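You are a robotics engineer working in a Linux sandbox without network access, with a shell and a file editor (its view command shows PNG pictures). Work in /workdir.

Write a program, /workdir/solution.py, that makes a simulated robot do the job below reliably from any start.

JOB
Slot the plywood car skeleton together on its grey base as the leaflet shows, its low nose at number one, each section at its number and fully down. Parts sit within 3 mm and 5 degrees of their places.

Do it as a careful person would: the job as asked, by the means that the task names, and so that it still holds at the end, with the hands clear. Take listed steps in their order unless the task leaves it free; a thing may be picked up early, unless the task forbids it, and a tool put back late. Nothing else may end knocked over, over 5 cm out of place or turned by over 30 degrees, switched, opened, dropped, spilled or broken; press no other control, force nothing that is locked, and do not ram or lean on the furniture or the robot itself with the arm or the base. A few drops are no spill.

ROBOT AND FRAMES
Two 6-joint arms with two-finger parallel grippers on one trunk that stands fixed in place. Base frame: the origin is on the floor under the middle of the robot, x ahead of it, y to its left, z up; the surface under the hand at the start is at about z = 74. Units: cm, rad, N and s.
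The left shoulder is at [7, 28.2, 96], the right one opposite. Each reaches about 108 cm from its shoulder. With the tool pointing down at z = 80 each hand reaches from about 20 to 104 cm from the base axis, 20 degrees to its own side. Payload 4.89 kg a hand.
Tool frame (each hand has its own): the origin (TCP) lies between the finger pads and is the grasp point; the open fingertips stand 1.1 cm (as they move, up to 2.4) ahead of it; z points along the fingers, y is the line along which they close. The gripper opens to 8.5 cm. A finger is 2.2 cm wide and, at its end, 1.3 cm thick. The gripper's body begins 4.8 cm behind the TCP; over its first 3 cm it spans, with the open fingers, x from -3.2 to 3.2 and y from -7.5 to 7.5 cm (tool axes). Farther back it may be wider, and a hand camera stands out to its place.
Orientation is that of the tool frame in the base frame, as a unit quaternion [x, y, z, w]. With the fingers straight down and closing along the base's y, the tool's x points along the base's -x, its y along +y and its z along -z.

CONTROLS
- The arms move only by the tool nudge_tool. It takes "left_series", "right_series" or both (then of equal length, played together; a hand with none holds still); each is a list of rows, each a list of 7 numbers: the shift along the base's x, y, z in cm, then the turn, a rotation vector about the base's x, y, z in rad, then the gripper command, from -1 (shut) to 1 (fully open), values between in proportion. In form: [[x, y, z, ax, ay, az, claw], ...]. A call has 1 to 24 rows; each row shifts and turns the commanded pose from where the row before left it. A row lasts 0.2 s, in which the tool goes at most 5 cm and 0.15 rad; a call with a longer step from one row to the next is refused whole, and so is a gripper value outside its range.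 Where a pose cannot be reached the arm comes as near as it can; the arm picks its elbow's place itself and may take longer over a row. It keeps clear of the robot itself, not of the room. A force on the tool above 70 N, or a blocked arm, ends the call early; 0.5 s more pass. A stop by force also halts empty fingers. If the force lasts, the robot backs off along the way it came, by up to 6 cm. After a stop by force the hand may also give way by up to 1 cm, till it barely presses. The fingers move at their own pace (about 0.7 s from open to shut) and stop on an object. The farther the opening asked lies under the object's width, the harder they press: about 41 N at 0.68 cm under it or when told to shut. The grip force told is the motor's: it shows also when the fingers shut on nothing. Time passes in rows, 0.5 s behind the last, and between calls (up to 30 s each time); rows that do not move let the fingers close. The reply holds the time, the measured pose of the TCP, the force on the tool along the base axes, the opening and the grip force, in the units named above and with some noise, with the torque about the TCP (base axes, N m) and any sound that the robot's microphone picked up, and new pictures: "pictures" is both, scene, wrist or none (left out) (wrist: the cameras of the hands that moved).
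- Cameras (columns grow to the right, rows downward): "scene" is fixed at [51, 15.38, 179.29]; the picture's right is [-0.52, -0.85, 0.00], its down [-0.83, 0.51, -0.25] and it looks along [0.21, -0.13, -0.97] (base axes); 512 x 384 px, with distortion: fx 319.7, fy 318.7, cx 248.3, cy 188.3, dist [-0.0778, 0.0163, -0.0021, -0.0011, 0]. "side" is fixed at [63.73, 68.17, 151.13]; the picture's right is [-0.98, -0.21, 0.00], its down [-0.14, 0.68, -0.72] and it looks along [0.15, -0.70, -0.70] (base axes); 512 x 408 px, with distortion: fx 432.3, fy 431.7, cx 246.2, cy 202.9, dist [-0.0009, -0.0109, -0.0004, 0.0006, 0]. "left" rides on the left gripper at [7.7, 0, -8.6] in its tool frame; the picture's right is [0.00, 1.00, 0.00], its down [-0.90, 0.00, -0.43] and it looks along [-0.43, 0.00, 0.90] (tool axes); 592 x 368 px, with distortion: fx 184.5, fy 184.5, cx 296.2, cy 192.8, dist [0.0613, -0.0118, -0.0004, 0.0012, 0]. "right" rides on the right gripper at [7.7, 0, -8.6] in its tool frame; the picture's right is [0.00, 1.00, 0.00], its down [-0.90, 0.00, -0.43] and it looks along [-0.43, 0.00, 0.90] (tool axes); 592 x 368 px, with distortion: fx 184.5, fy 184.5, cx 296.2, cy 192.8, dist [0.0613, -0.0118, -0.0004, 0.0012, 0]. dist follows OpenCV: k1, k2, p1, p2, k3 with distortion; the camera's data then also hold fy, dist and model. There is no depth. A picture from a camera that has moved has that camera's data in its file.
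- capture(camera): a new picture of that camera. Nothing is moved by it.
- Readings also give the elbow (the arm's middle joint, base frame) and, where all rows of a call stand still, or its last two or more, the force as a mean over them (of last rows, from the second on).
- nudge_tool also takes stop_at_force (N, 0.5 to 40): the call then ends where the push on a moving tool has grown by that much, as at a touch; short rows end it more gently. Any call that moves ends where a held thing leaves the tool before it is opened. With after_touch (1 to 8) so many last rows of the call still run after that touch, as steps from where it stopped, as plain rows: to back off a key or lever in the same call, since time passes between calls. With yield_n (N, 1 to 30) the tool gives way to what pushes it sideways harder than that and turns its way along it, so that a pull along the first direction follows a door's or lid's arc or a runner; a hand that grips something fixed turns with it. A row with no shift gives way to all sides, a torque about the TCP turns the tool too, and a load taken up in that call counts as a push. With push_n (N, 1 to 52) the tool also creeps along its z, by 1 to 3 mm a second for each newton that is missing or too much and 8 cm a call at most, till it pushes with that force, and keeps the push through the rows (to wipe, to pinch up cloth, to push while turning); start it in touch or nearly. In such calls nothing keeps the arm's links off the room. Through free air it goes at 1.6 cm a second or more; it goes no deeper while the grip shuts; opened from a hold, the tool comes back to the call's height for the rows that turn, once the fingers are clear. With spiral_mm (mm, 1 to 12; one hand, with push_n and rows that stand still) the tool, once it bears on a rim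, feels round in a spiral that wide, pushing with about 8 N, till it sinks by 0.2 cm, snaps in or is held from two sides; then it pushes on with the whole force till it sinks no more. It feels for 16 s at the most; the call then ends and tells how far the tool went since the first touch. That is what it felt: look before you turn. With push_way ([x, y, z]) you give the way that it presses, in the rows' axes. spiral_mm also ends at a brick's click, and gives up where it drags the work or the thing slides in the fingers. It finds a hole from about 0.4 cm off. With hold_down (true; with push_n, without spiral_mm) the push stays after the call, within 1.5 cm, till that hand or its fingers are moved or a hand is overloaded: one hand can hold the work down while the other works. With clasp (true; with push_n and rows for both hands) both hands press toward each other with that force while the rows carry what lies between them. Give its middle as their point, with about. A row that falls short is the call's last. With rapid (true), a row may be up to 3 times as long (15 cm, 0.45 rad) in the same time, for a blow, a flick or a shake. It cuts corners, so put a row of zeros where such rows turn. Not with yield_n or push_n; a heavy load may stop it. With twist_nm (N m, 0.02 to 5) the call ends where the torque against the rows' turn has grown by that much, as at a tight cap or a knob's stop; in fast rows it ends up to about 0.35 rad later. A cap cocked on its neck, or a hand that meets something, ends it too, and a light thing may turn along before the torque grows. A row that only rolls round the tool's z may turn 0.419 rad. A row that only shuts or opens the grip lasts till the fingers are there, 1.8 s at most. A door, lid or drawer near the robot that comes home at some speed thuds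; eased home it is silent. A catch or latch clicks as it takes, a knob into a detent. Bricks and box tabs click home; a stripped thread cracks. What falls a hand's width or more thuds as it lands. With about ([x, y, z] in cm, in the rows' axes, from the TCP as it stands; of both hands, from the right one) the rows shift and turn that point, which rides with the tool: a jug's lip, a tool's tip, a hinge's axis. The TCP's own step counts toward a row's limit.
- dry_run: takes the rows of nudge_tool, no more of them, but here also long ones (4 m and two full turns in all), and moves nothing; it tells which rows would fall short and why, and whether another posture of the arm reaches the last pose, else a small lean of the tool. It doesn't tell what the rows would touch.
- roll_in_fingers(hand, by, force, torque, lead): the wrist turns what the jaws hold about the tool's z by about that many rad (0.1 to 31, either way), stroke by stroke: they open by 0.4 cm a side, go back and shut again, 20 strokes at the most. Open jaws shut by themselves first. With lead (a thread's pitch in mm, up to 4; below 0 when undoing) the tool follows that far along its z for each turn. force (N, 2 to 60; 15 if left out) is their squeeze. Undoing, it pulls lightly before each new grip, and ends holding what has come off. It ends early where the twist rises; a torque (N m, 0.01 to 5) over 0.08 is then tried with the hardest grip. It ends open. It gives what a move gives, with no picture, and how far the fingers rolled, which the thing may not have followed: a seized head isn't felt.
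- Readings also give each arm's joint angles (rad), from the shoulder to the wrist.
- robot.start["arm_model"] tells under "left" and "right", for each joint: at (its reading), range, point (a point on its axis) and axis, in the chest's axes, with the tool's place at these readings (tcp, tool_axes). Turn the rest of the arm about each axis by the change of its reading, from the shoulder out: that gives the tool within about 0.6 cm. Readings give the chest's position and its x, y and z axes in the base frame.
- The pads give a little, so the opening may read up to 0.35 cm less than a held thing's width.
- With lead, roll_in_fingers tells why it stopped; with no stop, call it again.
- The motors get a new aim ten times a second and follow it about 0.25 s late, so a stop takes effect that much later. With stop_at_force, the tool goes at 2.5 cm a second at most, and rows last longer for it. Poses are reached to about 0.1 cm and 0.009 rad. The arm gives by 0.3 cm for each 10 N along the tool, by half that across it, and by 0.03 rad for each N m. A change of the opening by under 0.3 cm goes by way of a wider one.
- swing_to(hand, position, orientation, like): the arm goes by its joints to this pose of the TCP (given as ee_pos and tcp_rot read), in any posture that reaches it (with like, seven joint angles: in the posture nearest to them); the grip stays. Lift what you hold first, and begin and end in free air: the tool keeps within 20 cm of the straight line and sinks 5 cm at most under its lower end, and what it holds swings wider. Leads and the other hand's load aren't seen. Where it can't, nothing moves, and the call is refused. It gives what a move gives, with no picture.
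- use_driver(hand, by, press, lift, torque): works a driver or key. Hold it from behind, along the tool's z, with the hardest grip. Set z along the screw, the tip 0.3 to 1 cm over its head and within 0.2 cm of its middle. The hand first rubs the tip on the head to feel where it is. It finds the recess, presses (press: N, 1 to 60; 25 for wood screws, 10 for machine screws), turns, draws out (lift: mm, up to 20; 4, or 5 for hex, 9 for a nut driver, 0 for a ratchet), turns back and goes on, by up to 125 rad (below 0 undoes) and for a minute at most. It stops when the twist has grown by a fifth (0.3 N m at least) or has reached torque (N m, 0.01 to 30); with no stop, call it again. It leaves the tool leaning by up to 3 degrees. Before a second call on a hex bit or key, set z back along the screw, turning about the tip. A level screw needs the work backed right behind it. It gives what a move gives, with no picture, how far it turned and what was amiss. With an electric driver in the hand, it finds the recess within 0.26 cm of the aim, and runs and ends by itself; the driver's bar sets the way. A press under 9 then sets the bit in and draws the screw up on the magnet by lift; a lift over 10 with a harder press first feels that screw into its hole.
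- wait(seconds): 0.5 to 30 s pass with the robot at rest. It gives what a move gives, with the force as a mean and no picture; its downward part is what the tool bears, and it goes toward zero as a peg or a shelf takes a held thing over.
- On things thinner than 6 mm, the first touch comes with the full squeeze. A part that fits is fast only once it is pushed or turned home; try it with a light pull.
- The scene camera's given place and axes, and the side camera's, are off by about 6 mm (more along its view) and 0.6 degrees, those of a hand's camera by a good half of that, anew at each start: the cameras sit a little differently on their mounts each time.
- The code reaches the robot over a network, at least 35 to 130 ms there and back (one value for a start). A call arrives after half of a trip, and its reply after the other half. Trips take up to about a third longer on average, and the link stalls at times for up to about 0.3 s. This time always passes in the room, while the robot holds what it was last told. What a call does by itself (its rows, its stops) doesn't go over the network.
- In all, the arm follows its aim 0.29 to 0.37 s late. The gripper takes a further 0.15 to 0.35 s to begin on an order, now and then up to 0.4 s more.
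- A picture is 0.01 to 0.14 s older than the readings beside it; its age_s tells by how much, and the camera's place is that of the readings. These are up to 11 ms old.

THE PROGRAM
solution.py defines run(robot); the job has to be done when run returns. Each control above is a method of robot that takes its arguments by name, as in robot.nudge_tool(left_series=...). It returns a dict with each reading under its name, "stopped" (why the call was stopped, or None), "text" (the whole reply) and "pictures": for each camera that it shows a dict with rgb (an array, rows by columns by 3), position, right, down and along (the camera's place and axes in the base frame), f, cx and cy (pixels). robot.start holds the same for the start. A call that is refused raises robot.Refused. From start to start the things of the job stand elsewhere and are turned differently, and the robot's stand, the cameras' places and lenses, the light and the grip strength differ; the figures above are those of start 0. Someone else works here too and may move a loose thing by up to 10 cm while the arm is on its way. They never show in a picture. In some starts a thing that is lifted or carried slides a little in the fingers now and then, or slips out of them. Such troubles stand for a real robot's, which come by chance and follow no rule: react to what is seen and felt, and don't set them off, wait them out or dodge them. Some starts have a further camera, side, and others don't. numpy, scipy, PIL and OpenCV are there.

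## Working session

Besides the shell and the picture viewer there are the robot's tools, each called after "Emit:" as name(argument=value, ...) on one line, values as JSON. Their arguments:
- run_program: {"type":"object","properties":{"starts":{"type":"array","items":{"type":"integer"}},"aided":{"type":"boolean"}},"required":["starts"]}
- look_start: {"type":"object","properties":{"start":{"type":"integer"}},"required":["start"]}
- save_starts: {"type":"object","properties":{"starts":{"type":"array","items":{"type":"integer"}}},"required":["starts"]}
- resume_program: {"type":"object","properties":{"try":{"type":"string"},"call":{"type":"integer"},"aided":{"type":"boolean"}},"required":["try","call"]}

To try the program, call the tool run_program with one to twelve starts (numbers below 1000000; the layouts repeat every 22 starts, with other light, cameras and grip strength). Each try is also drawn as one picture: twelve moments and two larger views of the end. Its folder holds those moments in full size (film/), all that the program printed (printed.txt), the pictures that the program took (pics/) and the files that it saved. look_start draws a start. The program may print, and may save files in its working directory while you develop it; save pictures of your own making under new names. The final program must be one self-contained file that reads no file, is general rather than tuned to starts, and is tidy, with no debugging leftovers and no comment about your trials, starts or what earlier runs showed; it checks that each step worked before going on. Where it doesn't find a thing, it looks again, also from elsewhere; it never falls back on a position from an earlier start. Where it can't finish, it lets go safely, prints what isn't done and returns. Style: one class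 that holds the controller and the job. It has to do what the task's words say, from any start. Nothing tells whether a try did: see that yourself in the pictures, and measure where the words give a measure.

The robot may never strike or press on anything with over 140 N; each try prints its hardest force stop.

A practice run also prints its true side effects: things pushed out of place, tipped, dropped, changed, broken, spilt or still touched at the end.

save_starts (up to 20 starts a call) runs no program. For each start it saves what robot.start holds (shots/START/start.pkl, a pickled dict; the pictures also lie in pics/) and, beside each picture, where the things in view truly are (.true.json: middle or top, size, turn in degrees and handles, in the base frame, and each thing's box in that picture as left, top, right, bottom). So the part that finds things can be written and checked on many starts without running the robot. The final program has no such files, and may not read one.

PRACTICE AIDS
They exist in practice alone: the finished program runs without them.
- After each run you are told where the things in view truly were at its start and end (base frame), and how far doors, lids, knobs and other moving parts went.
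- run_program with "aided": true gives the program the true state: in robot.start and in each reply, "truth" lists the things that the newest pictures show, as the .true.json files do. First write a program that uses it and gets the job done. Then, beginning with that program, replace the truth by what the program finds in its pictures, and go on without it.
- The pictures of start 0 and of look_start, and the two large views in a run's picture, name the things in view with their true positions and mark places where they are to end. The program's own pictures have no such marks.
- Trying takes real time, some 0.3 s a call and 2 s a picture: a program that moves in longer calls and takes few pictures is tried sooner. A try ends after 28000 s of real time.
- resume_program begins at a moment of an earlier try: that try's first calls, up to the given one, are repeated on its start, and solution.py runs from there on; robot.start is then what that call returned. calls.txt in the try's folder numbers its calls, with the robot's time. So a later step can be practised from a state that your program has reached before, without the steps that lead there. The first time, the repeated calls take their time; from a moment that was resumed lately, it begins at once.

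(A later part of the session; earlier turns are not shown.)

Emit:
run_program(starts=[100,101,102,103,104,105,106,107,111,114,116,117])

```text
start 100: the program ran to its end; ended at 917 s after 375 calls; force stops 0; side effects: none; picture: runs/036_start100/film.png
truly, at the start (base frame, cm): wooden wheel disc middle [92.3, -35.6, 76.7], turned 1.0 degrees; wooden wheel disc middle [82.3, -14.8, 77.5], turned 103.0 degrees; wooden wheel disc middle [93.9, -29.1, 77.5], turned 46.0 degrees; wooden wheel disc middle [71.1, -35.3, 76.7], turned 49.0 degrees; plywood side profile middle [87.1, 0.5, 80.7], turned -90.0 degrees; plywood side profile middle [92.6, 0.5, 80.7], turned -90.0 degrees; plywood section middle [69.7, 29.5, 77.6], turned -90.0 degrees; plywood section middle [79.1, 29.5, 78.1], turned -90.0 degrees; plywood section middle [93.2, 29.5, 79.4], turned -90.0 degrees; plywood section middle [83.8, 29.5, 80.1], turned -90.0 degrees; plywood section middle [88.5, 29.5, 79.9], turned -90.0 degrees; plywood section middle [74.4, 29.5, 79.5], turned -90.0 degrees; plywood section middle [65.0, 29.5, 78.7], turned -90.0 degrees; grey skeleton base middle [72.0, 0.5, 76.7], turned -90.0 degrees; skeleton project board middle [79.1, 4.0, 75.7], turned -90.0 degrees
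truly, at the end (base frame, cm): wooden wheel disc middle [66.6, -10.1, 78.7], turned -90.0 degrees; wooden wheel disc middle [79.4, -10.0, 78.7], turned 90.0 degrees; wooden wheel disc middle [79.4, 11.0, 78.7], turned 90.0 degrees; wooden wheel disc middle [66.6, 11.1, 78.7], turned 90.0 degrees; plywood side profile middle [76.0, 0.5, 81.9], turned -90.0 degrees; plywood side profile middle [70.0, 0.5, 81.9], turned -90.0 degrees; plywood section middle [72.9, 13.1, 80.0], turned -180.0 degrees; plywood section middle [73.0, 8.9, 80.5], turned 180.0 degrees; plywood section middle [72.9, 4.7, 81.8], turned -180.0 degrees; plywood section middle [73.0, 0.5, 82.5], turned -180.0 degrees; plywood section middle [73.0, -3.7, 82.3], turned -180.0 degrees; plywood section middle [73.0, -7.9, 81.9], turned -180.0 degrees; plywood section middle [73.0, -12.1, 81.1], turned -180.0 degrees
calls | 375 | time | 916.6

start 101: the program ran to its end; ended at 938 s after 378 calls; force stops 0; side effects: none; picture: runs/036_start101/film.png
truly, at the start (base frame, cm): wooden wheel disc middle [69.2, -21.1, 77.5], turned -16.0 degrees; wooden wheel disc middle [93.2, -34.6, 76.7], turned -142.0 degrees; wooden wheel disc middle [84.0, -35.3, 76.7], turned -96.0 degrees; wooden wheel disc middle [80.1, -28.5, 77.5], turned 68.0 degrees; plywood side profile middle [87.1, 0.5, 80.7], turned -90.0 degrees; plywood side profile middle [92.6, 0.5, 80.7], turned -90.0 degrees; plywood section middle [69.7, 29.5, 77.6], turned -90.0 degrees; plywood section middle [79.1, 29.5, 78.1], turned -90.0 degrees; plywood section middle [93.2, 29.5, 79.4], turned -90.0 degrees; plywood section middle [83.8, 29.5, 80.1], turned -90.0 degrees; plywood section middle [88.5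, 29.5, 79.9], turned -90.0 degrees; plywood section middle [74.4, 29.5, 79.5], turned -90.0 degrees; plywood section middle [65.0, 29.5, 78.7], turned -90.0 degrees; grey skeleton base middle [72.0, 0.5, 76.7], turned -90.0 degrees; skeleton project board middle [79.1, 4.0, 75.7], turned -90.0 degrees
truly, at the end (base frame, cm): wooden wheel disc middle [79.4, -10.1, 78.7], turned 90.0 degrees; wooden wheel disc middle [66.6, 11.0, 78.7], turned -90.0 degrees; wooden wheel disc middle [79.4, 10.8, 78.7], turned -90.0 degrees; wooden wheel disc middle [66.6, -10.0, 78.7], turned 90.0 degrees; plywood side profile middle [76.0, 0.4, 81.9], turned -90.0 degrees; plywood side profile middle [70.0, 0.4, 81.9], turned -90.0 degrees; plywood section middle [73.0, 13.0, 80.0], turned 180.0 degrees; plywood section middle [72.9, 8.8, 80.5], turned 180.0 degrees; plywood section middle [73.0, 4.6, 81.8], turned 180.0 degrees; plywood section middle [73.0, 0.4, 82.5], turned 180.0 degrees; plywood section middle [73.0, -3.8, 82.3], turned 180.0 degrees; plywood section middle [73.0, -8.0, 81.9], turned 180.0 degrees; plywood section middle [72.9, -12.2, 81.1], turned 180.0 degrees
calls | 378 | time | 938.1

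start 102: the program ran to its end; ended at 941 s after 378 calls; force stops 0; side effects: none; picture: runs/036_start102/film.png
truly, at the start (base frame, cm): wooden wheel disc middle [70.2, -43.3, 76.7], turned 55.0 degrees; wooden wheel disc middle [102.6, -22.2, 76.7], turned 40.0 degrees; wooden wheel disc middle [59.8, -13.3, 76.7], turned -88.0 degrees; wooden wheel disc middle [103.0, -32.1, 76.7], turned 5.0 degrees; plywood side profile middle [87.1, -9.5, 80.7], turned -90.0 degrees; plywood side profile middle [92.6, -9.5, 80.7], turned -90.0 degrees; plywood section middle [69.7, 19.5, 77.6], turned -90.0 degrees; plywood section middle [79.1, 19.5, 78.1], turned -90.0 degrees; plywood section middle [93.2, 19.5, 79.4], turned -90.0 degrees; plywood section middle [83.8, 19.5, 80.1], turned -90.0 degrees; plywood section middle [88.5, 19.5, 79.9], turned -90.0 degrees; plywood section middle [74.4, 19.5, 79.5], turned -90.0 degrees; plywood section middle [65.0, 19.5, 78.7], turned -90.0 degrees; grey skeleton base middle [72.0, -9.5, 76.7], turned -90.0 degrees; skeleton project board middle [79.1, -6.0, 75.7], turned -90.0 degrees
truly, at the end (base frame, cm): wooden wheel disc middle [79.3, -20.0, 78.7], turned 90.0 degrees; wooden wheel disc middle [66.6, -20.0, 78.7], turned 90.0 degrees; wooden wheel disc middle [79.4, 0.9, 78.7], turned -90.0 degrees; wooden wheel disc middle [66.6, 1.0, 78.7], turned 90.0 degrees; plywood side profile middle [75.9, -9.5, 81.9], turned -90.0 degrees; plywood side profile middle [69.9, -9.5, 81.9], turned -90.0 degrees; plywood section middle [72.9, 3.1, 80.0], turned 180.0 degrees; plywood section middle [72.9, -1.0, 80.5], turned 180.0 degrees; plywood section middle [72.9, -5.3, 81.8], turned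 180.0 degrees; plywood section middle [72.9, -9.5, 82.5], turned 180.0 degrees; plywood section middle [72.9, -13.7, 82.3], turned 180.0 degrees; plywood section middle [72.9, -17.9, 81.9], turned 180.0 degrees; plywood section middle [72.9, -22.1, 81.1], turned 179.0 degrees
calls | 378 | time | 940.9

start 103: the program ran to its end; ended at 933 s after 374 calls; force stops 0; side effects: none; picture: runs/036_start103/film.png
truly, at the start (base frame, cm): wooden wheel disc middle [81.6, -38.4, 77.5], turned 113.0 degrees; wooden wheel disc middle [63.4, -45.9, 76.7], turned -38.0 degrees; wooden wheel disc middle [98.3, -45.4, 76.7], turned 43.0 degrees; wooden wheel disc middle [72.2, -45.0, 76.7], turned -130.0 degrees; plywood side profile middle [87.1, -9.5, 80.7], turned -90.0 degrees; plywood side profile middle [92.6, -9.5, 80.7], turned -90.0 degrees; plywood section middle [69.7, 19.5, 77.6], turned -90.0 degrees; plywood section middle [79.1, 19.5, 78.1], turned -90.0 degrees; plywood section middle [93.2, 19.5, 79.4], turned -90.0 degrees; plywood section middle [83.8, 19.5, 80.1], turned -90.0 degrees; plywood section middle [88.5, 19.5, 79.9], turned -90.0 degrees; plywood section middle [74.4, 19.5, 79.5], turned -90.0 degrees; plywood section middle [65.0, 19.5, 78.7], turned -90.0 degrees; grey skeleton base middle [72.0, -9.5, 76.7], turned -90.0 degrees; skeleton project board middle [79.1, -6.0, 75.7], turned -90.0 degrees
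truly, at the end (base frame, cm): wooden wheel disc middle [79.4, -20.0, 78.7], turned -91.0 degrees; wooden wheel disc middle [66.6, 1.1, 78.7], turned 89.0 degrees; wooden wheel disc middle [66.6, -20.0, 78.7], turned 90.0 degrees; wooden wheel disc middle [79.4, 0.9, 78.7], turned -90.0 degrees; plywood side profile middle [76.0, -9.5, 81.9], turned -90.0 degrees; plywood side profile middle [70.0, -9.5, 81.9], turned -90.0 degrees; plywood section middle [73.0, 3.1, 80.0], turned 180.0 degrees; plywood section middle [72.9, -1.1, 80.5], turned 180.0 degrees; plywood section middle [73.0, -5.3, 81.8], turned 180.0 degrees; plywood section middle [73.0, -9.5, 82.5], turned -180.0 degrees; plywood section middle [73.0, -13.7, 82.3], turned -180.0 degrees; plywood section middle [73.0, -17.9, 81.9], turned 180.0 degrees; plywood section middle [72.9, -22.1, 81.1], turned -180.0 degrees
calls | 374 | time | 933.2

start 104: the program ran to its end; ended at 924 s after 374 calls; force stops 0; side effects: none; picture: runs/036_start104/film.png
truly, at the start (base frame, cm): wooden wheel disc middle [67.5, -29.5, 77.5], turned 29.0 degrees; wooden wheel disc middle [87.6, -35.2, 76.7], turned 143.0 degrees; wooden wheel disc middle [76.1, -22.2, 77.5], turned 33.0 degrees; wooden wheel disc middle [69.4, -22.5, 77.5], turned -145.0 degrees; plywood side profile middle [87.1, 0.5, 80.7], turned -90.0 degrees; plywood side profile middle [92.6, 0.5, 80.7], turned -90.0 degrees; plywood section middle [69.7, 29.5, 77.6], turned -90.0 degrees; plywood section middle [79.1, 29.5, 78.1], turned -90.0 degrees; plywood section middle [93.2, 29.5, 79.4], turned -90.0 degrees; plywood section middle [83.8, 29.5, 80.1], turned -90.0 degrees; plywood section middle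 [88.5, 29.5, 79.9], turned -90.0 degrees; plywood section middle [74.4, 29.5, 79.5], turned -90.0 degrees; plywood section middle [65.0, 29.5, 78.7], turned -90.0 degrees; grey skeleton base middle [72.0, 0.5, 76.7], turned -90.0 degrees; skeleton project board middle [79.1, 4.0, 75.7], turned -90.0 degrees
truly, at the end (base frame, cm): wooden wheel disc middle [79.4, 11.0, 78.7], turned 90.0 degrees; wooden wheel disc middle [66.6, 10.9, 78.7], turned 90.0 degrees; wooden wheel disc middle [79.4, -10.1, 78.7], turned 90.0 degrees; wooden wheel disc middle [66.6, -10.1, 78.7], turned 90.0 degrees; plywood side profile middle [76.0, 0.5, 81.9], turned -90.0 degrees; plywood side profile middle [70.0, 0.5, 81.9], turned -90.0 degrees; plywood section middle [72.9, 13.1, 80.0], turned -180.0 degrees; plywood section middle [72.9, 8.9, 80.5], turned -180.0 degrees; plywood section middle [73.0, 4.7, 81.8], turned -180.0 degrees; plywood section middle [73.0, 0.5, 82.5], turned -180.0 degrees; plywood section middle [73.0, -3.7, 82.3], turned -180.0 degrees; plywood section middle [73.0, -7.9, 81.9], turned -180.0 degrees; plywood section middle [73.0, -12.1, 81.1], turned -180.0 degrees
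calls | 374 | time | 924.0

start 105: the program ran to its end; ended at 971 s after 372 calls; force stops 0; side effects: none; picture: runs/036_start105/film.png
truly, at the start (base frame, cm): wooden wheel disc middle [98.2, -29.5, 76.7], turned 116.0 degrees; wooden wheel disc middle [72.4, -40.7, 76.7], turned 0.0 degrees; wooden wheel disc middle [95.3, -39.0, 76.7], turned 100.0 degrees; wooden wheel disc middle [89.0, -40.7, 76.7], turned 120.0 degrees; plywood side profile middle [87.1, -4.5, 80.7], turned -90.0 degrees; plywood side profile middle [92.6, -4.5, 80.7], turned -90.0 degrees; plywood section middle [69.7, 24.5, 77.6], turned -90.0 degrees; plywood section middle [79.1, 24.5, 78.1], turned -90.0 degrees; plywood section middle [93.2, 24.5, 79.4], turned -90.0 degrees; plywood section middle [83.8, 24.5, 80.1], turned -90.0 degrees; plywood section middle [88.5, 24.5, 79.9], turned -90.0 degrees; plywood section middle [74.4, 24.5, 79.5], turned -90.0 degrees; plywood section middle [65.0, 24.5, 78.7], turned -90.0 degrees
truly, at the end (base frame, cm): wooden wheel disc middle [79.4, -15.1, 78.7], turned -90.0 degrees; wooden wheel disc middle [79.4, 6.0, 78.7], turned 90.0 degrees; wooden wheel disc middle [66.6, -15.1, 78.7], turned 90.0 degrees; wooden wheel disc middle [66.5, 5.9, 78.7], turned 90.0 degrees; plywood side profile middle [75.9, -4.5, 81.9], turned -90.0 degrees; plywood side profile middle [69.9, -4.5, 81.9], turned -90.0 degrees; plywood section middle [72.9, 8.1, 80.0], turned -180.0 degrees; plywood section middle [72.9, 3.9, 80.5], turned -180.0 degrees; plywood section middle [72.9, -0.3, 81.8], turned -180.0 degrees; plywood section middle [72.9, -4.5, 82.5], turned -180.0 degrees; plywood section middle [72.9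, -8.7, 82.3], turned -180.0 degrees; plywood section middle [72.9, -12.9, 81.9], turned -180.0 degrees; plywood section middle [72.9, -17.1, 81.1], turned -180.0 degrees
calls | 372 | time | 970.7

start 106: the program ran to its end; ended at 991 s after 397 calls; force stops 0; side effects: none; picture: runs/036_start106/film.png
truly, at the start (base frame, cm): wooden wheel disc middle [83.8, -8.5, 77.5], turned 84.0 degrees; wooden wheel disc middle [66.2, -29.3, 76.7], turned 134.0 degrees; wooden wheel disc middle [84.0, -15.1, 77.5], turned 7.0 degrees; wooden wheel disc middle [97.5, 9.6, 76.7], turned -98.0 degrees; plywood side profile middle [87.1, 5.5, 80.7], turned -90.0 degrees; plywood side profile middle [92.6, 5.5, 80.7], turned -90.0 degrees; plywood section middle [69.7, 34.5, 77.6], turned -90.0 degrees; plywood section middle [79.1, 34.5, 78.1], turned -90.0 degrees; plywood section middle [93.2, 34.5, 79.4], turned -90.0 degrees; plywood section middle [83.8, 34.5, 80.1], turned -90.0 degrees; plywood section middle [88.5, 34.5, 79.9], turned -90.0 degrees; plywood section middle [74.4, 34.5, 79.5], turned -90.0 degrees; plywood section middle [65.0, 34.5, 78.7], turned -90.0 degrees; grey skeleton base middle [72.0, 5.5, 76.7], turned -90.0 degrees; skeleton project board middle [79.1, 9.0, 75.7], turned -90.0 degrees
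truly, at the end (base frame, cm): wooden wheel disc middle [79.4, 16.0, 78.7], turned -90.0 degrees; wooden wheel disc middle [66.6, 16.0, 78.7], turned 90.0 degrees; wooden wheel disc middle [79.4, -5.0, 78.7], turned 90.0 degrees; wooden wheel disc middle [66.6, -4.9, 78.7], turned -90.0 degrees; plywood side profile middle [75.9, 5.5, 81.9], turned -90.0 degrees; plywood side profile middle [69.9, 5.5, 81.9], turned -90.0 degrees; plywood section middle [72.9, 18.1, 80.0], turned 180.0 degrees; plywood section middle [72.9, 13.9, 80.5], turned -180.0 degrees; plywood section middle [72.9, 9.8, 81.8], turned -180.0 degrees; plywood section middle [72.9, 5.5, 82.5], turned -180.0 degrees; plywood section middle [72.9, 1.3, 82.3], turned -180.0 degrees; plywood section middle [73.0, -2.9, 81.9], turned -180.0 degrees; plywood section middle [73.0, -7.0, 81.1], turned -180.0 degrees
calls | 397 | time | 991.3

start 107: the program ran to its end; ended at 1400 s after 531 calls; force stops 0; side effects: bk wheel0 on the floor; picture: runs/036_start107/film.png
truly, at the start (base frame, cm): wooden wheel disc middle [64.2, -34.8, 76.7], turned 16.0 degrees; wooden wheel disc middle [72.7, -28.9, 77.5], turned 89.0 degrees; wooden wheel disc middle [101.1, -28.0, 76.7], turned -86.0 degrees; wooden wheel disc middle [82.6, -34.3, 76.7], turned 26.0 degrees; plywood side profile middle [87.1, 0.5, 80.7], turned -90.0 degrees; plywood side profile middle [92.6, 0.5, 80.7], turned -90.0 degrees; plywood section middle [69.7, 29.5, 77.6], turned -90.0 degrees; plywood section middle [79.1, 29.5, 78.1], turned -90.0 degrees; plywood section middle [93.2, 29.5, 79.4], turned -90.0 degrees; plywood section middle [83.8, 29.5, 80.1], turned -90.0 degrees; plywood section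 middle [88.5, 29.5, 79.9], turned -90.0 degrees; plywood section middle [74.4, 29.5, 79.5], turned -90.0 degrees; plywood section middle [65.0, 29.5, 78.7], turned -90.0 degrees; grey skeleton base middle [72.0, 0.5, 76.7], turned -90.0 degrees
truly, at the end (base frame, cm): wooden wheel disc middle [78.8, -49.7, 0.7], turned 109.0 degrees; wooden wheel disc middle [79.4, -10.0, 78.7], turned 90.0 degrees; wooden wheel disc middle [66.6, 10.9, 78.7], turned -90.0 degrees; wooden wheel disc middle [79.4, 11.1, 78.7], turned -90.0 degrees; plywood side profile middle [75.9, 0.5, 81.9], turned -90.0 degrees; plywood side profile middle [69.9, 0.5, 81.9], turned -90.0 degrees; plywood section middle [69.7, 29.5, 77.6], turned -90.0 degrees; plywood section middle [79.1, 29.5, 78.1], turned -90.0 degrees; plywood section middle [93.2, 29.5, 79.4], turned -90.0 degrees; plywood section middle [83.8, 29.5, 80.1], turned -90.0 degrees; plywood section middle [88.5, 29.5, 79.9], turned -90.0 degrees; plywood section middle [74.4, 29.5, 79.5], turned -90.0 degrees; plywood section middle [65.0, 29.5, 78.7], turned -90.0 degrees
Not done: the near rear wheel is not in place. Last try: no wheel was found within reach.
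Not done: section 1 is not in place.
Not done: section 2 is not in place.
Not done: section 3 is not in place.
Not done: section 4 is not in place.
Not done: section 5 is not in place.
Not done: section 6 is not in place.
Not done: section 7 is not in place.
calls | 531 | time | 1399.8 | place_wheel ('it slipped out of the fingers') | place_wheel ('no wheel was found within reach') | place_wheel ('no wheel was found within reach') | place_wheel ('no wheel was found within reach') | place_wheel ('no wheel was found within reach') | place_wheel ('no wheel was found within reach') | place_wheel ('no wheel was found within reach') | place_wheel ('no wheel was found within reach') | place_wheel ('no wheel was found within reach') | place_wheel ('no wheel was found within reach')

start 111: the program ran to its end; ended at 944 s after 375 calls; force stops 0; side effects: none; picture: runs/036_start111/film.png
truly, at the start (base frame, cm): wooden wheel disc middle [94.7, -41.2, 76.7], turned 28.0 degrees; wooden wheel disc middle [79.6, -40.7, 76.7], turned -114.0 degrees; wooden wheel disc middle [100.1, -33.3, 77.5], turned 74.0 degrees; wooden wheel disc middle [80.2, -27.0, 77.5], turned 161.0 degrees; plywood side profile middle [92.1, -4.5, 80.7], turned -90.0 degrees; plywood side profile middle [97.6, -4.5, 80.7], turned -90.0 degrees; plywood section middle [74.7, 24.5, 77.6], turned -90.0 degrees; plywood section middle [84.1, 24.5, 78.1], turned -90.0 degrees; plywood section middle [98.2, 24.5, 79.4], turned -90.0 degrees; plywood section middle [88.8, 24.5, 80.1], turned -90.0 degrees; plywood section middle [93.5, 24.5, 79.9], turned -90.0 degrees; plywood section middle [79.4, 24.5, 79.5], turned -90.0 degrees; plywood section middle [70.0, 24.5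, 78.7], turned -90.0 degrees; grey skeleton base middle [77.0, -4.5, 76.7], turned -90.0 degrees; skeleton project board middle [84.1, -1.0, 75.7], turned -90.0 degrees
truly, at the end (base frame, cm): wooden wheel disc middle [71.6, 5.9, 78.7], turned 90.0 degrees; wooden wheel disc middle [84.4, -15.0, 78.7], turned -90.0 degrees; wooden wheel disc middle [71.6, -15.1, 78.7], turned 90.0 degrees; wooden wheel disc middle [84.4, 6.0, 78.7], turned -90.0 degrees; plywood side profile middle [81.0, -4.5, 81.9], turned -90.0 degrees; plywood side profile middle [75.0, -4.6, 81.9], turned -90.0 degrees; plywood section middle [77.9, 8.1, 80.0], turned -180.0 degrees; plywood section middle [77.9, 3.9, 80.5], turned -180.0 degrees; plywood section middle [77.9, -0.3, 81.8], turned 0.0 degrees; plywood section middle [77.9, -4.6, 82.5], turned -180.0 degrees; plywood section middle [77.9, -8.7, 82.3], turned 1.0 degrees; plywood section middle [78.0, -12.9, 81.9], turned -180.0 degrees; plywood section middle [78.0, -17.2, 81.1], turned -179.0 degrees
calls | 375 | time | 943.9

start 114: the program ran to its end; ended at 960 s after 383 calls; force stops 0; side effects: none; picture: runs/036_start114/film.png
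truly, at the start (base frame, cm): wooden wheel disc middle [88.7, -17.2, 77.5], turned -45.0 degrees; wooden wheel disc middle [95.5, -18.6, 77.5], turned -139.0 degrees; wooden wheel disc middle [73.7, -24.8, 76.7], turned -156.0 degrees; wooden wheel disc middle [72.9, -12.4, 77.5], turned 13.0 degrees; plywood side profile middle [87.1, 10.5, 80.7], turned -90.0 degrees; plywood side profile middle [92.6, 10.5, 80.7], turned -90.0 degrees; plywood section middle [69.7, 39.5, 77.6], turned -90.0 degrees; plywood section middle [79.1, 39.5, 78.1], turned -90.0 degrees; plywood section middle [93.2, 39.5, 79.4], turned -90.0 degrees; plywood section middle [83.8, 39.5, 80.1], turned -90.0 degrees; plywood section middle [88.5, 39.5, 79.9], turned -90.0 degrees; plywood section middle [74.4, 39.5, 79.5], turned -90.0 degrees; plywood section middle [65.0, 39.5, 78.7], turned -90.0 degrees; grey skeleton base middle [72.0, 10.5, 76.7], turned -90.0 degrees; skeleton project board middle [79.1, 14.0, 75.7], turned -90.0 degrees
truly, at the end (base frame, cm): wooden wheel disc middle [66.6, -0.1, 78.7], turned -90.0 degrees; wooden wheel disc middle [66.6, 21.0, 78.7], turned -90.0 degrees; wooden wheel disc middle [79.3, 0.0, 78.7], turned -90.0 degrees; wooden wheel disc middle [79.3, 20.9, 78.7], turned -91.0 degrees; plywood side profile middle [76.0, 10.5, 81.9], turned -90.0 degrees; plywood side profile middle [70.0, 10.5, 81.9], turned -90.0 degrees; plywood section middle [73.0, 23.1, 80.0], turned 180.0 degrees; plywood section middle [73.0, 18.9, 80.5], turned 180.0 degrees; plywood section middle [73.0, 14.7, 81.8], turned 180.0 degrees; plywood section middle [72.9, 10.5, 82.5], turned 180.0 degrees; plywood section middle [72.9, 6.3, 82.3], turned 180.0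 degrees; plywood section middle [73.0, 2.1, 81.9], turned 180.0 degrees; plywood section middle [73.0, -2.1, 81.1], turned 180.0 degrees
calls | 383 | time | 959.7

start 116: the program ran to its end; ended at 1193 s after 481 calls; force stops 0; side effects: none; picture: runs/036_start116/film.png
truly, at the start (base frame, cm): wooden wheel disc middle [64.4, -18.0, 77.5], turned 16.0 degrees; wooden wheel disc middle [75.1, -30.1, 74.7], turned -18.0 degrees; wooden wheel disc middle [94.4, -21.9, 77.5], turned -71.0 degrees; wooden wheel disc middle [88.0, -19.2, 77.5], turned 78.0 degrees; plywood side profile middle [87.1, 5.5, 80.7], turned -90.0 degrees; plywood side profile middle [92.6, 5.5, 80.7], turned -90.0 degrees; plywood section middle [69.7, 34.5, 77.6], turned -90.0 degrees; plywood section middle [79.1, 34.5, 78.1], turned -90.0 degrees; plywood section middle [93.2, 34.5, 79.4], turned -90.0 degrees; plywood section middle [83.8, 34.5, 80.1], turned -90.0 degrees; plywood section middle [88.5, 34.5, 79.9], turned -90.0 degrees; plywood section middle [74.4, 34.5, 79.5], turned -90.0 degrees; plywood section middle [65.0, 34.5, 78.7], turned -90.0 degrees; grey skeleton base middle [72.0, 5.5, 76.7], turned -90.0 degrees; skeleton project board middle [79.1, 9.0, 75.7], turned -90.0 degrees
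truly, at the end (base frame, cm): wooden wheel disc middle [79.4, 15.9, 78.7], turned -90.0 degrees; wooden wheel disc middle [66.6, -5.0, 78.7], turned 90.0 degrees; wooden wheel disc middle [66.6, 16.0, 78.7], turned -90.0 degrees; wooden wheel disc middle [79.4, -5.0, 78.7], turned -90.0 degrees; plywood side profile middle [76.0, 5.5, 81.9], turned -90.0 degrees; plywood side profile middle [70.0, 5.5, 81.9], turned -90.0 degrees; plywood section middle [73.0, 18.0, 80.0], turned 180.0 degrees; plywood section middle [73.0, 13.8, 80.5], turned 180.0 degrees; plywood section middle [73.0, 9.7, 81.8], turned 180.0 degrees; plywood section middle [72.9, 5.5, 82.5], turned 180.0 degrees; plywood section middle [72.9, 1.2, 82.3], turned 180.0 degrees; plywood section middle [72.9, -2.9, 81.9], turned -180.0 degrees; plywood section middle [73.0, -7.1, 81.1], turned -180.0 degrees
calls | 481 | time | 1193.3 | place_wheel ('it did not go down') | place_wheel ('it was not where it had been') | place_wheel ('it does not sit in its pocket')

start 117: the program ran to its end; ended at 929 s after 387 calls; force stops 0; side effects: none; picture: runs/036_start117/film.png
truly, at the start (base frame, cm): wooden wheel disc middle [79.1, -40.3, 76.7], turned -60.0 degrees; wooden wheel disc middle [102.2, -29.5, 76.7], turned 91.0 degrees; wooden wheel disc middle [67.9, -39.4, 76.7], turned -118.0 degrees; wooden wheel disc middle [70.4, -30.7, 77.5], turned 149.0 degrees; plywood side profile middle [87.1, -4.5, 80.7], turned -90.0 degrees; plywood side profile middle [92.6, -4.5, 80.7], turned -90.0 degrees; plywood section middle [69.7, 24.5, 77.6], turned -90.0 degrees; plywood section middle [79.1, 24.5, 78.1], turned -90.0 degrees; plywood section middle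 [93.2, 24.5, 79.4], turned -90.0 degrees; plywood section middle [83.8, 24.5, 80.1], turned -90.0 degrees; plywood section middle [88.5, 24.5, 79.9], turned -90.0 degrees; plywood section middle [74.4, 24.5, 79.5], turned -90.0 degrees; plywood section middle [65.0, 24.5, 78.7], turned -90.0 degrees; grey skeleton base middle [72.0, -4.5, 76.7], turned -90.0 degrees; skeleton project board middle [79.1, -1.0, 75.7], turned -90.0 degrees
truly, at the end (base frame, cm): wooden wheel disc middle [79.4, 5.9, 78.7], turned 90.0 degrees; wooden wheel disc middle [66.6, -15.1, 78.7], turned 90.0 degrees; wooden wheel disc middle [79.4, -14.9, 78.7], turned -90.0 degrees; wooden wheel disc middle [66.6, 5.9, 78.7], turned 90.0 degrees; plywood side profile middle [76.0, -4.5, 81.9], turned -90.0 degrees; plywood side profile middle [70.0, -4.5, 81.9], turned -90.0 degrees; plywood section middle [72.9, 8.1, 80.0], turned 180.0 degrees; plywood section middle [72.9, 3.9, 80.5], turned 180.0 degrees; plywood section middle [72.9, -0.3, 81.8], turned 180.0 degrees; plywood section middle [72.9, -4.6, 82.5], turned 180.0 degrees; plywood section middle [73.0, -8.7, 82.3], turned 180.0 degrees; plywood section middle [72.9, -12.9, 81.9], turned 180.0 degrees; plywood section middle [73.0, -17.1, 81.1], turned 180.0 degrees
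calls | 387 | time | 929.2
```

```bash
cd /workdir; show(){ n=$(grep -n "!! place_wheel.*$2" runs/036_start$1/log.txt | head -1 | cut -d: -f1); echo "=== $1"; sed -n "$((n-$3)),$((n+$4))p" runs/036_start$1/log.txt | cut -c1-215; }; show 107 slipped 15 0; grep "fit_wheel" runs/036_start107/log.txt | head -40 | sed 's/.* at //' | cut -c1-24 | sort | uniq | head -12; show 116 "did not go down" 20 30
```

```text
=== 107
#140 t327 R n5 d[-0.32 -0.23  8.68] r0.000 g6.2  -> [ 7.03 10.33 15.67] F[0.6, 1.1, 0.1] T[0.0, -0.01, 0.0] o6.24 0.1N
#141 t332 R n23 d[ -9.27 -28.95   0.6 ] r2.783 g7.2  -> [ -2.22 -18.75  16.3 ] F[-0.2, 0.1, -0.1] T[0.0, 0.0, 0.0] o7.26 0.0N
#142 t336 R n14 d[ -5.47 -16.89  -0.67] r1.651 g7.2  -> [ -7.65 -35.58  15.6 ] F[0.4, -0.2, -0.1] T[0.0, 0.0, -0.01] o7.26 0.1N
#143 capture right
   fit_wheel  share 0.82 moved [ 0.02  0.02 -0.  ] [-0.15 -0.   -0.26]  at [ -7.81 -35.3    0.71] x[-0.96, -0.28, 0.0] y[0.28, -0.96, -0.01] z[0.0, -0.01, 1.0]
#144 t340 R n18 d[-0.05 -0.1  -8.86] r0.000 g7.2 {'stop_at_force': 5} -> [ -7.63 -35.77   6.71] F[-0.2, -0.2, 0.1] T[0.02, 0.02, -0.01] o7.26 0.1N
#145 capture right
   fit_wheel  share 0.84 moved [-0.    0.03 -0.  ] [-0.  -0.   0.1]  at [ -7.79 -35.33   0.71] x[-0.96, -0.28, 0.0] y[0.28, -0.96, -0.01] z[0.0, -0.01, 1.0]
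#146 t342 R n5 d[-0.05  0.05 -2.17] r0.000 g7.2 {'stop_at_force': 5} -> [ -7.59 -35.78   4.58] F[0.1, -0.5, -0.8] T[0.02, -0.01, -0.02] o7.26 0.0N
#147 t344 R n6 d[-0.09  0.06 -2.84] r0.000 g7.2 {'stop_at_force': 5} -> [ -7.79 -35.69   1.81] F[0.9, 0.6, 0.7] T[0.0, -0.01, -0.02] o7.26 0.1N
#148 t346 R n1 d[0. 0. 0.] r0.000 g4.2  -> [ -7.78 -35.7    1.84] F[-0.04, -0.02, 0.53] T[0.0, -0.02, 0.01] o5.41 24.9N
#149 t348 R n6 d[0.  0.  2.8] r0.000 g4.2 {'stop_at_force': 15} -> [ -7.76 -35.68   4.61] F[-0.4, -0.4, -0.5] T[-0.05, 0.02, 0.02] o5.41 24.5N
#150 t352 R n23 d[15.51  7.28  1.27] r1.287 g4.2 {'stop_at_force': 5} -> [ -3.11 -35.54   5.34] F[0.3, -0.5, -0.4] T[0.0, 0.02, 0.03] o4.23 0.0N heard: thud stopped in row 8 (right hand): the held thing left the too
#151 t354 R n1 d[0 0 0] r0.000 g4.2 {'seconds': 1.5} -> [ -3.12 -35.56   5.34] F[-0.06, 0.16, 0.06] T[-0.01, -0.01, 0.03] o4.23 0.0N
#152 t355 R n1 d[0. 0. 0.] r0.000 g5.8  -> [ -3.12 -35.56   5.34] F[0.19, -0.01, -0.15] T[0.02, 0.03, 0.0] o5.83 0.0N
!! place_wheel RuntimeError('it slipped out of the fingers')
[  0.71 -29.38   1.52] x
[ -7.81 -35.29   0.74] x
[ -7.81 -35.29   0.75] x
[ 10.59 -34.77   0.76] x
[ 29.12 -28.43   0.78] x
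[ 29.13 -28.43   0.76] x
[ 29.13 -28.43   0.77] x
[ 29.13 -28.44   0.77] x
[ 29.14 -28.46   0.75] x
=== 116
#158 t362 R n2 d[ 0.95 -0.72 -0.2 ] r0.127 g7.2  -> [ 22.29 -27.41  15.61] F[0.0, 0.8, 0.0] T[0.01, -0.03, 0.02] o7.18 0.0N
#159 capture right
   fit_wheel  share 1.0 moved [ 0.03  0.01 -0.  ] [ 0.04  0.   -0.37]  at [ 22.39 -27.38   1.48] x[-0.33, 0.94, -0.0] y[-0.94, -0.33, 0.0] z[0.0, 0.0, 1.0]
#160 t367 R n17 d[-0.08 -0.04 -8.05] r0.000 g7.2 {'stop_at_force': 5} -> [ 22.26 -27.39   7.54] F[0.5, 0.3, 0.6] T[0.02, 0.05, -0.02] o7.18 0.0N
#161 capture right
   fit_wheel  share 1.0 moved [-0.01 -0.01  0.  ] [ 0.27 -0.   -0.45]  at [ 22.41 -27.39   1.48] x[-0.32, 0.95, -0.0] y[-0.95, -0.32, 0.01] z[0.01, 0.0, 1.0]
#162 t368 R n2 d[-0.03 -0.06  0.03] r0.015 g7.2  -> [ 22.21 -27.6    7.54] F[-0.1, -1.6, 0.3] T[0.02, 0.0, 0.01] o7.18 0.0N
#163 t370 R n5 d[ 0.01  0.14 -2.18] r0.000 g7.2 {'stop_at_force': 5} -> [ 22.26 -27.41   5.34] F[-0.1, 0.1, 0.2] T[0.01, 0.02, 0.0] o7.18 0.1N
#164 t372 R n6 d[-0.04 -0.05 -2.78] r0.000 g7.2 {'stop_at_force': 5} -> [ 22.28 -27.51   2.57] F[0.7, 0.1, 0.0] T[-0.01, 0.01, -0.01] o7.18 0.0N
#165 t374 R n1 d[0. 0. 0.] r0.000 g4.2  -> [ 22.28 -27.5    2.6 ] F[0.14, -0.25, 0.35] T[0.01, -0.02, -0.02] o5.35 43.6N
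#166 t376 R n6 d[0.  0.  2.8] r0.000 g4.2 {'stop_at_force': 15} -> [ 22.35 -27.5    5.41] F[-0.1, 0.8, -0.4] T[-0.01, 0.01, 0.0] o5.35 43.4N
#167 t387 R n23 d[-24.42   0.02   0.  ] r0.281 g4.2 {'stop_at_force': 5} -> [ -2.   -27.31   5.43] F[0.0, -0.3, -0.5] T[0.0, 0.02, 0.01] o5.35 43.6N
#168 t405 R n23 d[-3.6  37.81  0.59] r0.045 g4.2 {'stop_at_force': 5} -> [-5.55 10.29  5.77] F[-0.6, 0.9, 0.4] T[0.02, -0.01, -0.02] o5.35 43.3N
#169 t406 R n2 d[-0.01  0.2  -0.75] r0.000 g4.2 {'stop_at_force': 5} -> [-5.51 10.57  5.07] F[0.2, -0.5, 0.2] T[0.03, 0.0, -0.02] o5.35 43.1N
#170 capture right
   fit_wheel  share 0.42 moved [ 0.03 -0.8  -0.9 ] [-0.35 -0.   -0.35]  at [-4.55 10.61  3.06] x[0.01, 1.0, 0.0] y[-1.0, 0.01, -0.01] z[-0.01, -0.0, 1.0]
#171 t408 R n3 d[ 0.   0.  -0.3] r0.000 g4.2  -> [-5.52 10.55  4.76] F[-0.22, 0.09, -0.23] T[0.01, 0.0, 0.01] o5.35 43.2N
#172 t409 R n3 d[ 0.   0.  -0.3] r0.000 g4.2  -> [-5.51 10.57  4.64] F[-0.75, -0.65, 2.92] T[-0.02, -0.01, 0.02] o5.35 43.3N
#173 t410 R n3 d[-0.01 -0.01 -0.3 ] r0.000 g4.2  -> [-5.52 10.58  4.63] F[-0.85, -0.5, 6.96] T[-0.04, -0.01, -0.01] o5.35 43.3N
#174 t412 R n3 d[-0.02 -0.   -0.3 ] r0.000 g4.2  -> [-5.56 10.61  4.61] F[0.11, -1.44, 11.88] T[-0.05, -0.11, -0.01] o5.35 43.0N
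!! place_wheel RuntimeError('it did not go down')
== place_wheel the near front wheel
#175 t413 R n3 d[0.  0.  1.4] r0.000 g4.2 {'stop_at_force': 15} -> [-5.58 10.58  5.18] F[-0.6, -0.3, 0.4] T[0.01, 0.01, 0.0] o5.35 43.7N
#176 capture right
   fit_wheel  share 0.43 moved [ 0.08 -0.82 -0.89] [-0.25  0.   -1.31]  at [-4.6  10.67  3.18] x[0.02, 1.0, 0.0] y[-1.0, 0.02, -0.0] z[-0.0, -0.0, 1.0]
#177 t415 R n3 d[-0.79 -0.18  1.73] r0.025 g4.2 {'stop_at_force': 5} -> [-6.39 10.39  7.04] F[-0.2, 0.2, -0.1] T[-0.02, -0.02, 0.03] o5.35 43.2N
#178 t417 R n3 d[ 0.01  0.03 -1.13] r0.000 g4.2 {'stop_at_force': 5} -> [-6.39 10.37  5.99] F[0.3, 0.1, -0.6] T[-0.02, 0.0, 0.0] o5.35 43.0N
#179 capture right
   fit_wheel  share 0.54 moved [-0.02  0.33  0.42] [-0.12  0.    0.88]  at [-5.75 10.44  4.4 ] x[-0.01, 1.0, -0.01] y[-1.0, -0.01, -0.01] z[-0.01, 0.01, 1.0]
#180 t418 R n3 d[ 0.   0.  -0.3] r0.000 g4.2  -> [-6.38 10.39  5.76] F[-0.05, 0.0, -0.21] T[-0.01, 0.0, 0.0] o5.35 43.3N
#181 t420 R n3 d[ 0.   0.  -0.3] r0.000 g4.2  -> [-6.45 10.48  5.38] F[-0.25, -0.03, 0.11] T[-0.02, 0.02, 0.0] o5.35 42.9N
#182 t421 R n3 d[ 0.   0.  -0.3] r0.000 g4.2  -> [-6.45 10.46  5.08] F[0.05, 0.15, -0.12] T[0.0, 0.0, 0.03] o5.35 43.2N
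#183 t423 R n3 d[ 0.   0.  -0.3] r0.000 g4.2  -> [-6.42 10.47  4.83] F[0.01, -0.09, 1.25] T[0.01, 0.02, -0.04] o5.35 43.1N
#184 t424 R n3 d[ 0.    0.   -0.12] r0.000 g4.2  -> [-6.41 10.45  4.82] F[-1.39, 0.72, 3.99] T[0.03, 0.06, 0.01] o5.35 43.3N
#185 t425 R n3 d[-0.04  0.01 -0.11] r0.000 g4.2  -> [-6.41 10.46  4.82] F[-1.0, -0.51, 6.01] T[-0.03, 0.04, 0.01] o5.35 43.3N
#186 t427 R n3 d[-0.02 -0.   -0.12] r0.000 g4.2  -> [-6.41 10.48  4.82] F[-0.97, -0.92, 7.65] T[-0.04, 0.05, 0.02] o5.35 43.5N
#187 t428 R n3 d[-0.02 -0.02 -0.12] r0.000 g4.2  -> [-6.41 10.51  4.81] F[-1.62, -1.26, 11.0] T[-0.04, 0.08, 0.01] o5.35 43.0N
#188 t430 R n1 d[0. 0. 0.] r0.000 g6.2  -> [-6.42 10.51  4.83] F[0.22, 0.16, 0.18] T[-0.01, -0.04, 0.03] o6.33 0.0N
#189 t431 R n3 d[0. 0. 4.] r0.000 g6.2  -> [-6.45 10.49  8.31] F[-0.6, -0.8, 0.4] T[0.02, 0.01, 0.03] o6.33 0.0N
#190 capture right
   fit_wheel  share 0.21 moved [-0.1  -0.81  0.  ] [ 0.03 -0.   -2.01]  at [-4.59 10.4   2.7 ] x[0.04, 1.0, -0.0] y[-1.0, 0.04, 0.0] z[0.0, 0.0, 1.0]
!! place_wheel RuntimeError('it was not where it had been')
== inspect
#191 t433 R n5 d[0.  0.  7.5] r0.000 g6.2  -> [-6.41 10.45 15.85] F[-0.5, -0.5, -0.9] T[0.03, -0.01, -0.01] o6.33 0.0N
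#192 t435 R n5 d[-2.35 -1.45  1.52] r0.437 g8.5  -> [-8.83  9.06 17.32] F[-0.4, -0.1, -0.7] T[0.0, -0.01, 0.02] o8.53 0.0N
#193 capture right
#194 t438 R n9 d[ 22.55 -19.04   1.08] r0.608 g8.5  -> [13.9  -9.99 18.41] F[0.1, 0.0, 0.9] T[0.01, -0.01, -0.04] o8.53 0.0N
#195 capture right
#196 t443 R n19 d[ 0.15 -3.11 -3.55] r2.275 g8.5  -> [ 13.8  -13.09  14.74] F[0.2, -1.6, 0.8] T[0.01, -0.02, -0.02] o8.53 0.0N
#197 capture right
#198 t447 R n19 d[-13.36 -14.92   7.36] r2.272 g8.5  -> [  0.35 -28.07  22.15] F[-0.8, -0.5, 0.4] T[0.0, 0.02, -0.04] o8.53 0.1N
```

```bash
cd /workdir && ls && grep -n "watch_wheel" src/*.py && sed -n '/def watch_wheel/,/^    def [a-z_]*(/p' src/h_job.py | head -60
```

```text
__pycache__
mk.sh
mkdrop.sh
pics
runs
shots
solution.py
src
start0
w
src/h_job.py:557:    def watch_wheel(self, hand, slack, enough):
src/h_job.py:569:            self.watch_wheel(self.holder(), 1.5, 0.4)
src/h_job.py:585:        self.watch_wheel(hand, 0.6, 0.7)
    def watch_wheel(self, hand, slack, enough):
        """Measures with its own camera how a wheel sits in a hand, if that holds it across its tread."""
        guess = self.pose(hand) @ self.loads[hand].held
        wheel, share = fit_wheel(self.screened([self.look(hand)]), guess, slack, slack, 0.01)
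        if share > enough and self.opening(hand) > RADIUS:
            self.loads[hand].held = inv(self.pose(hand)) @ wheel

    def place_wheel(self, pocket):
```

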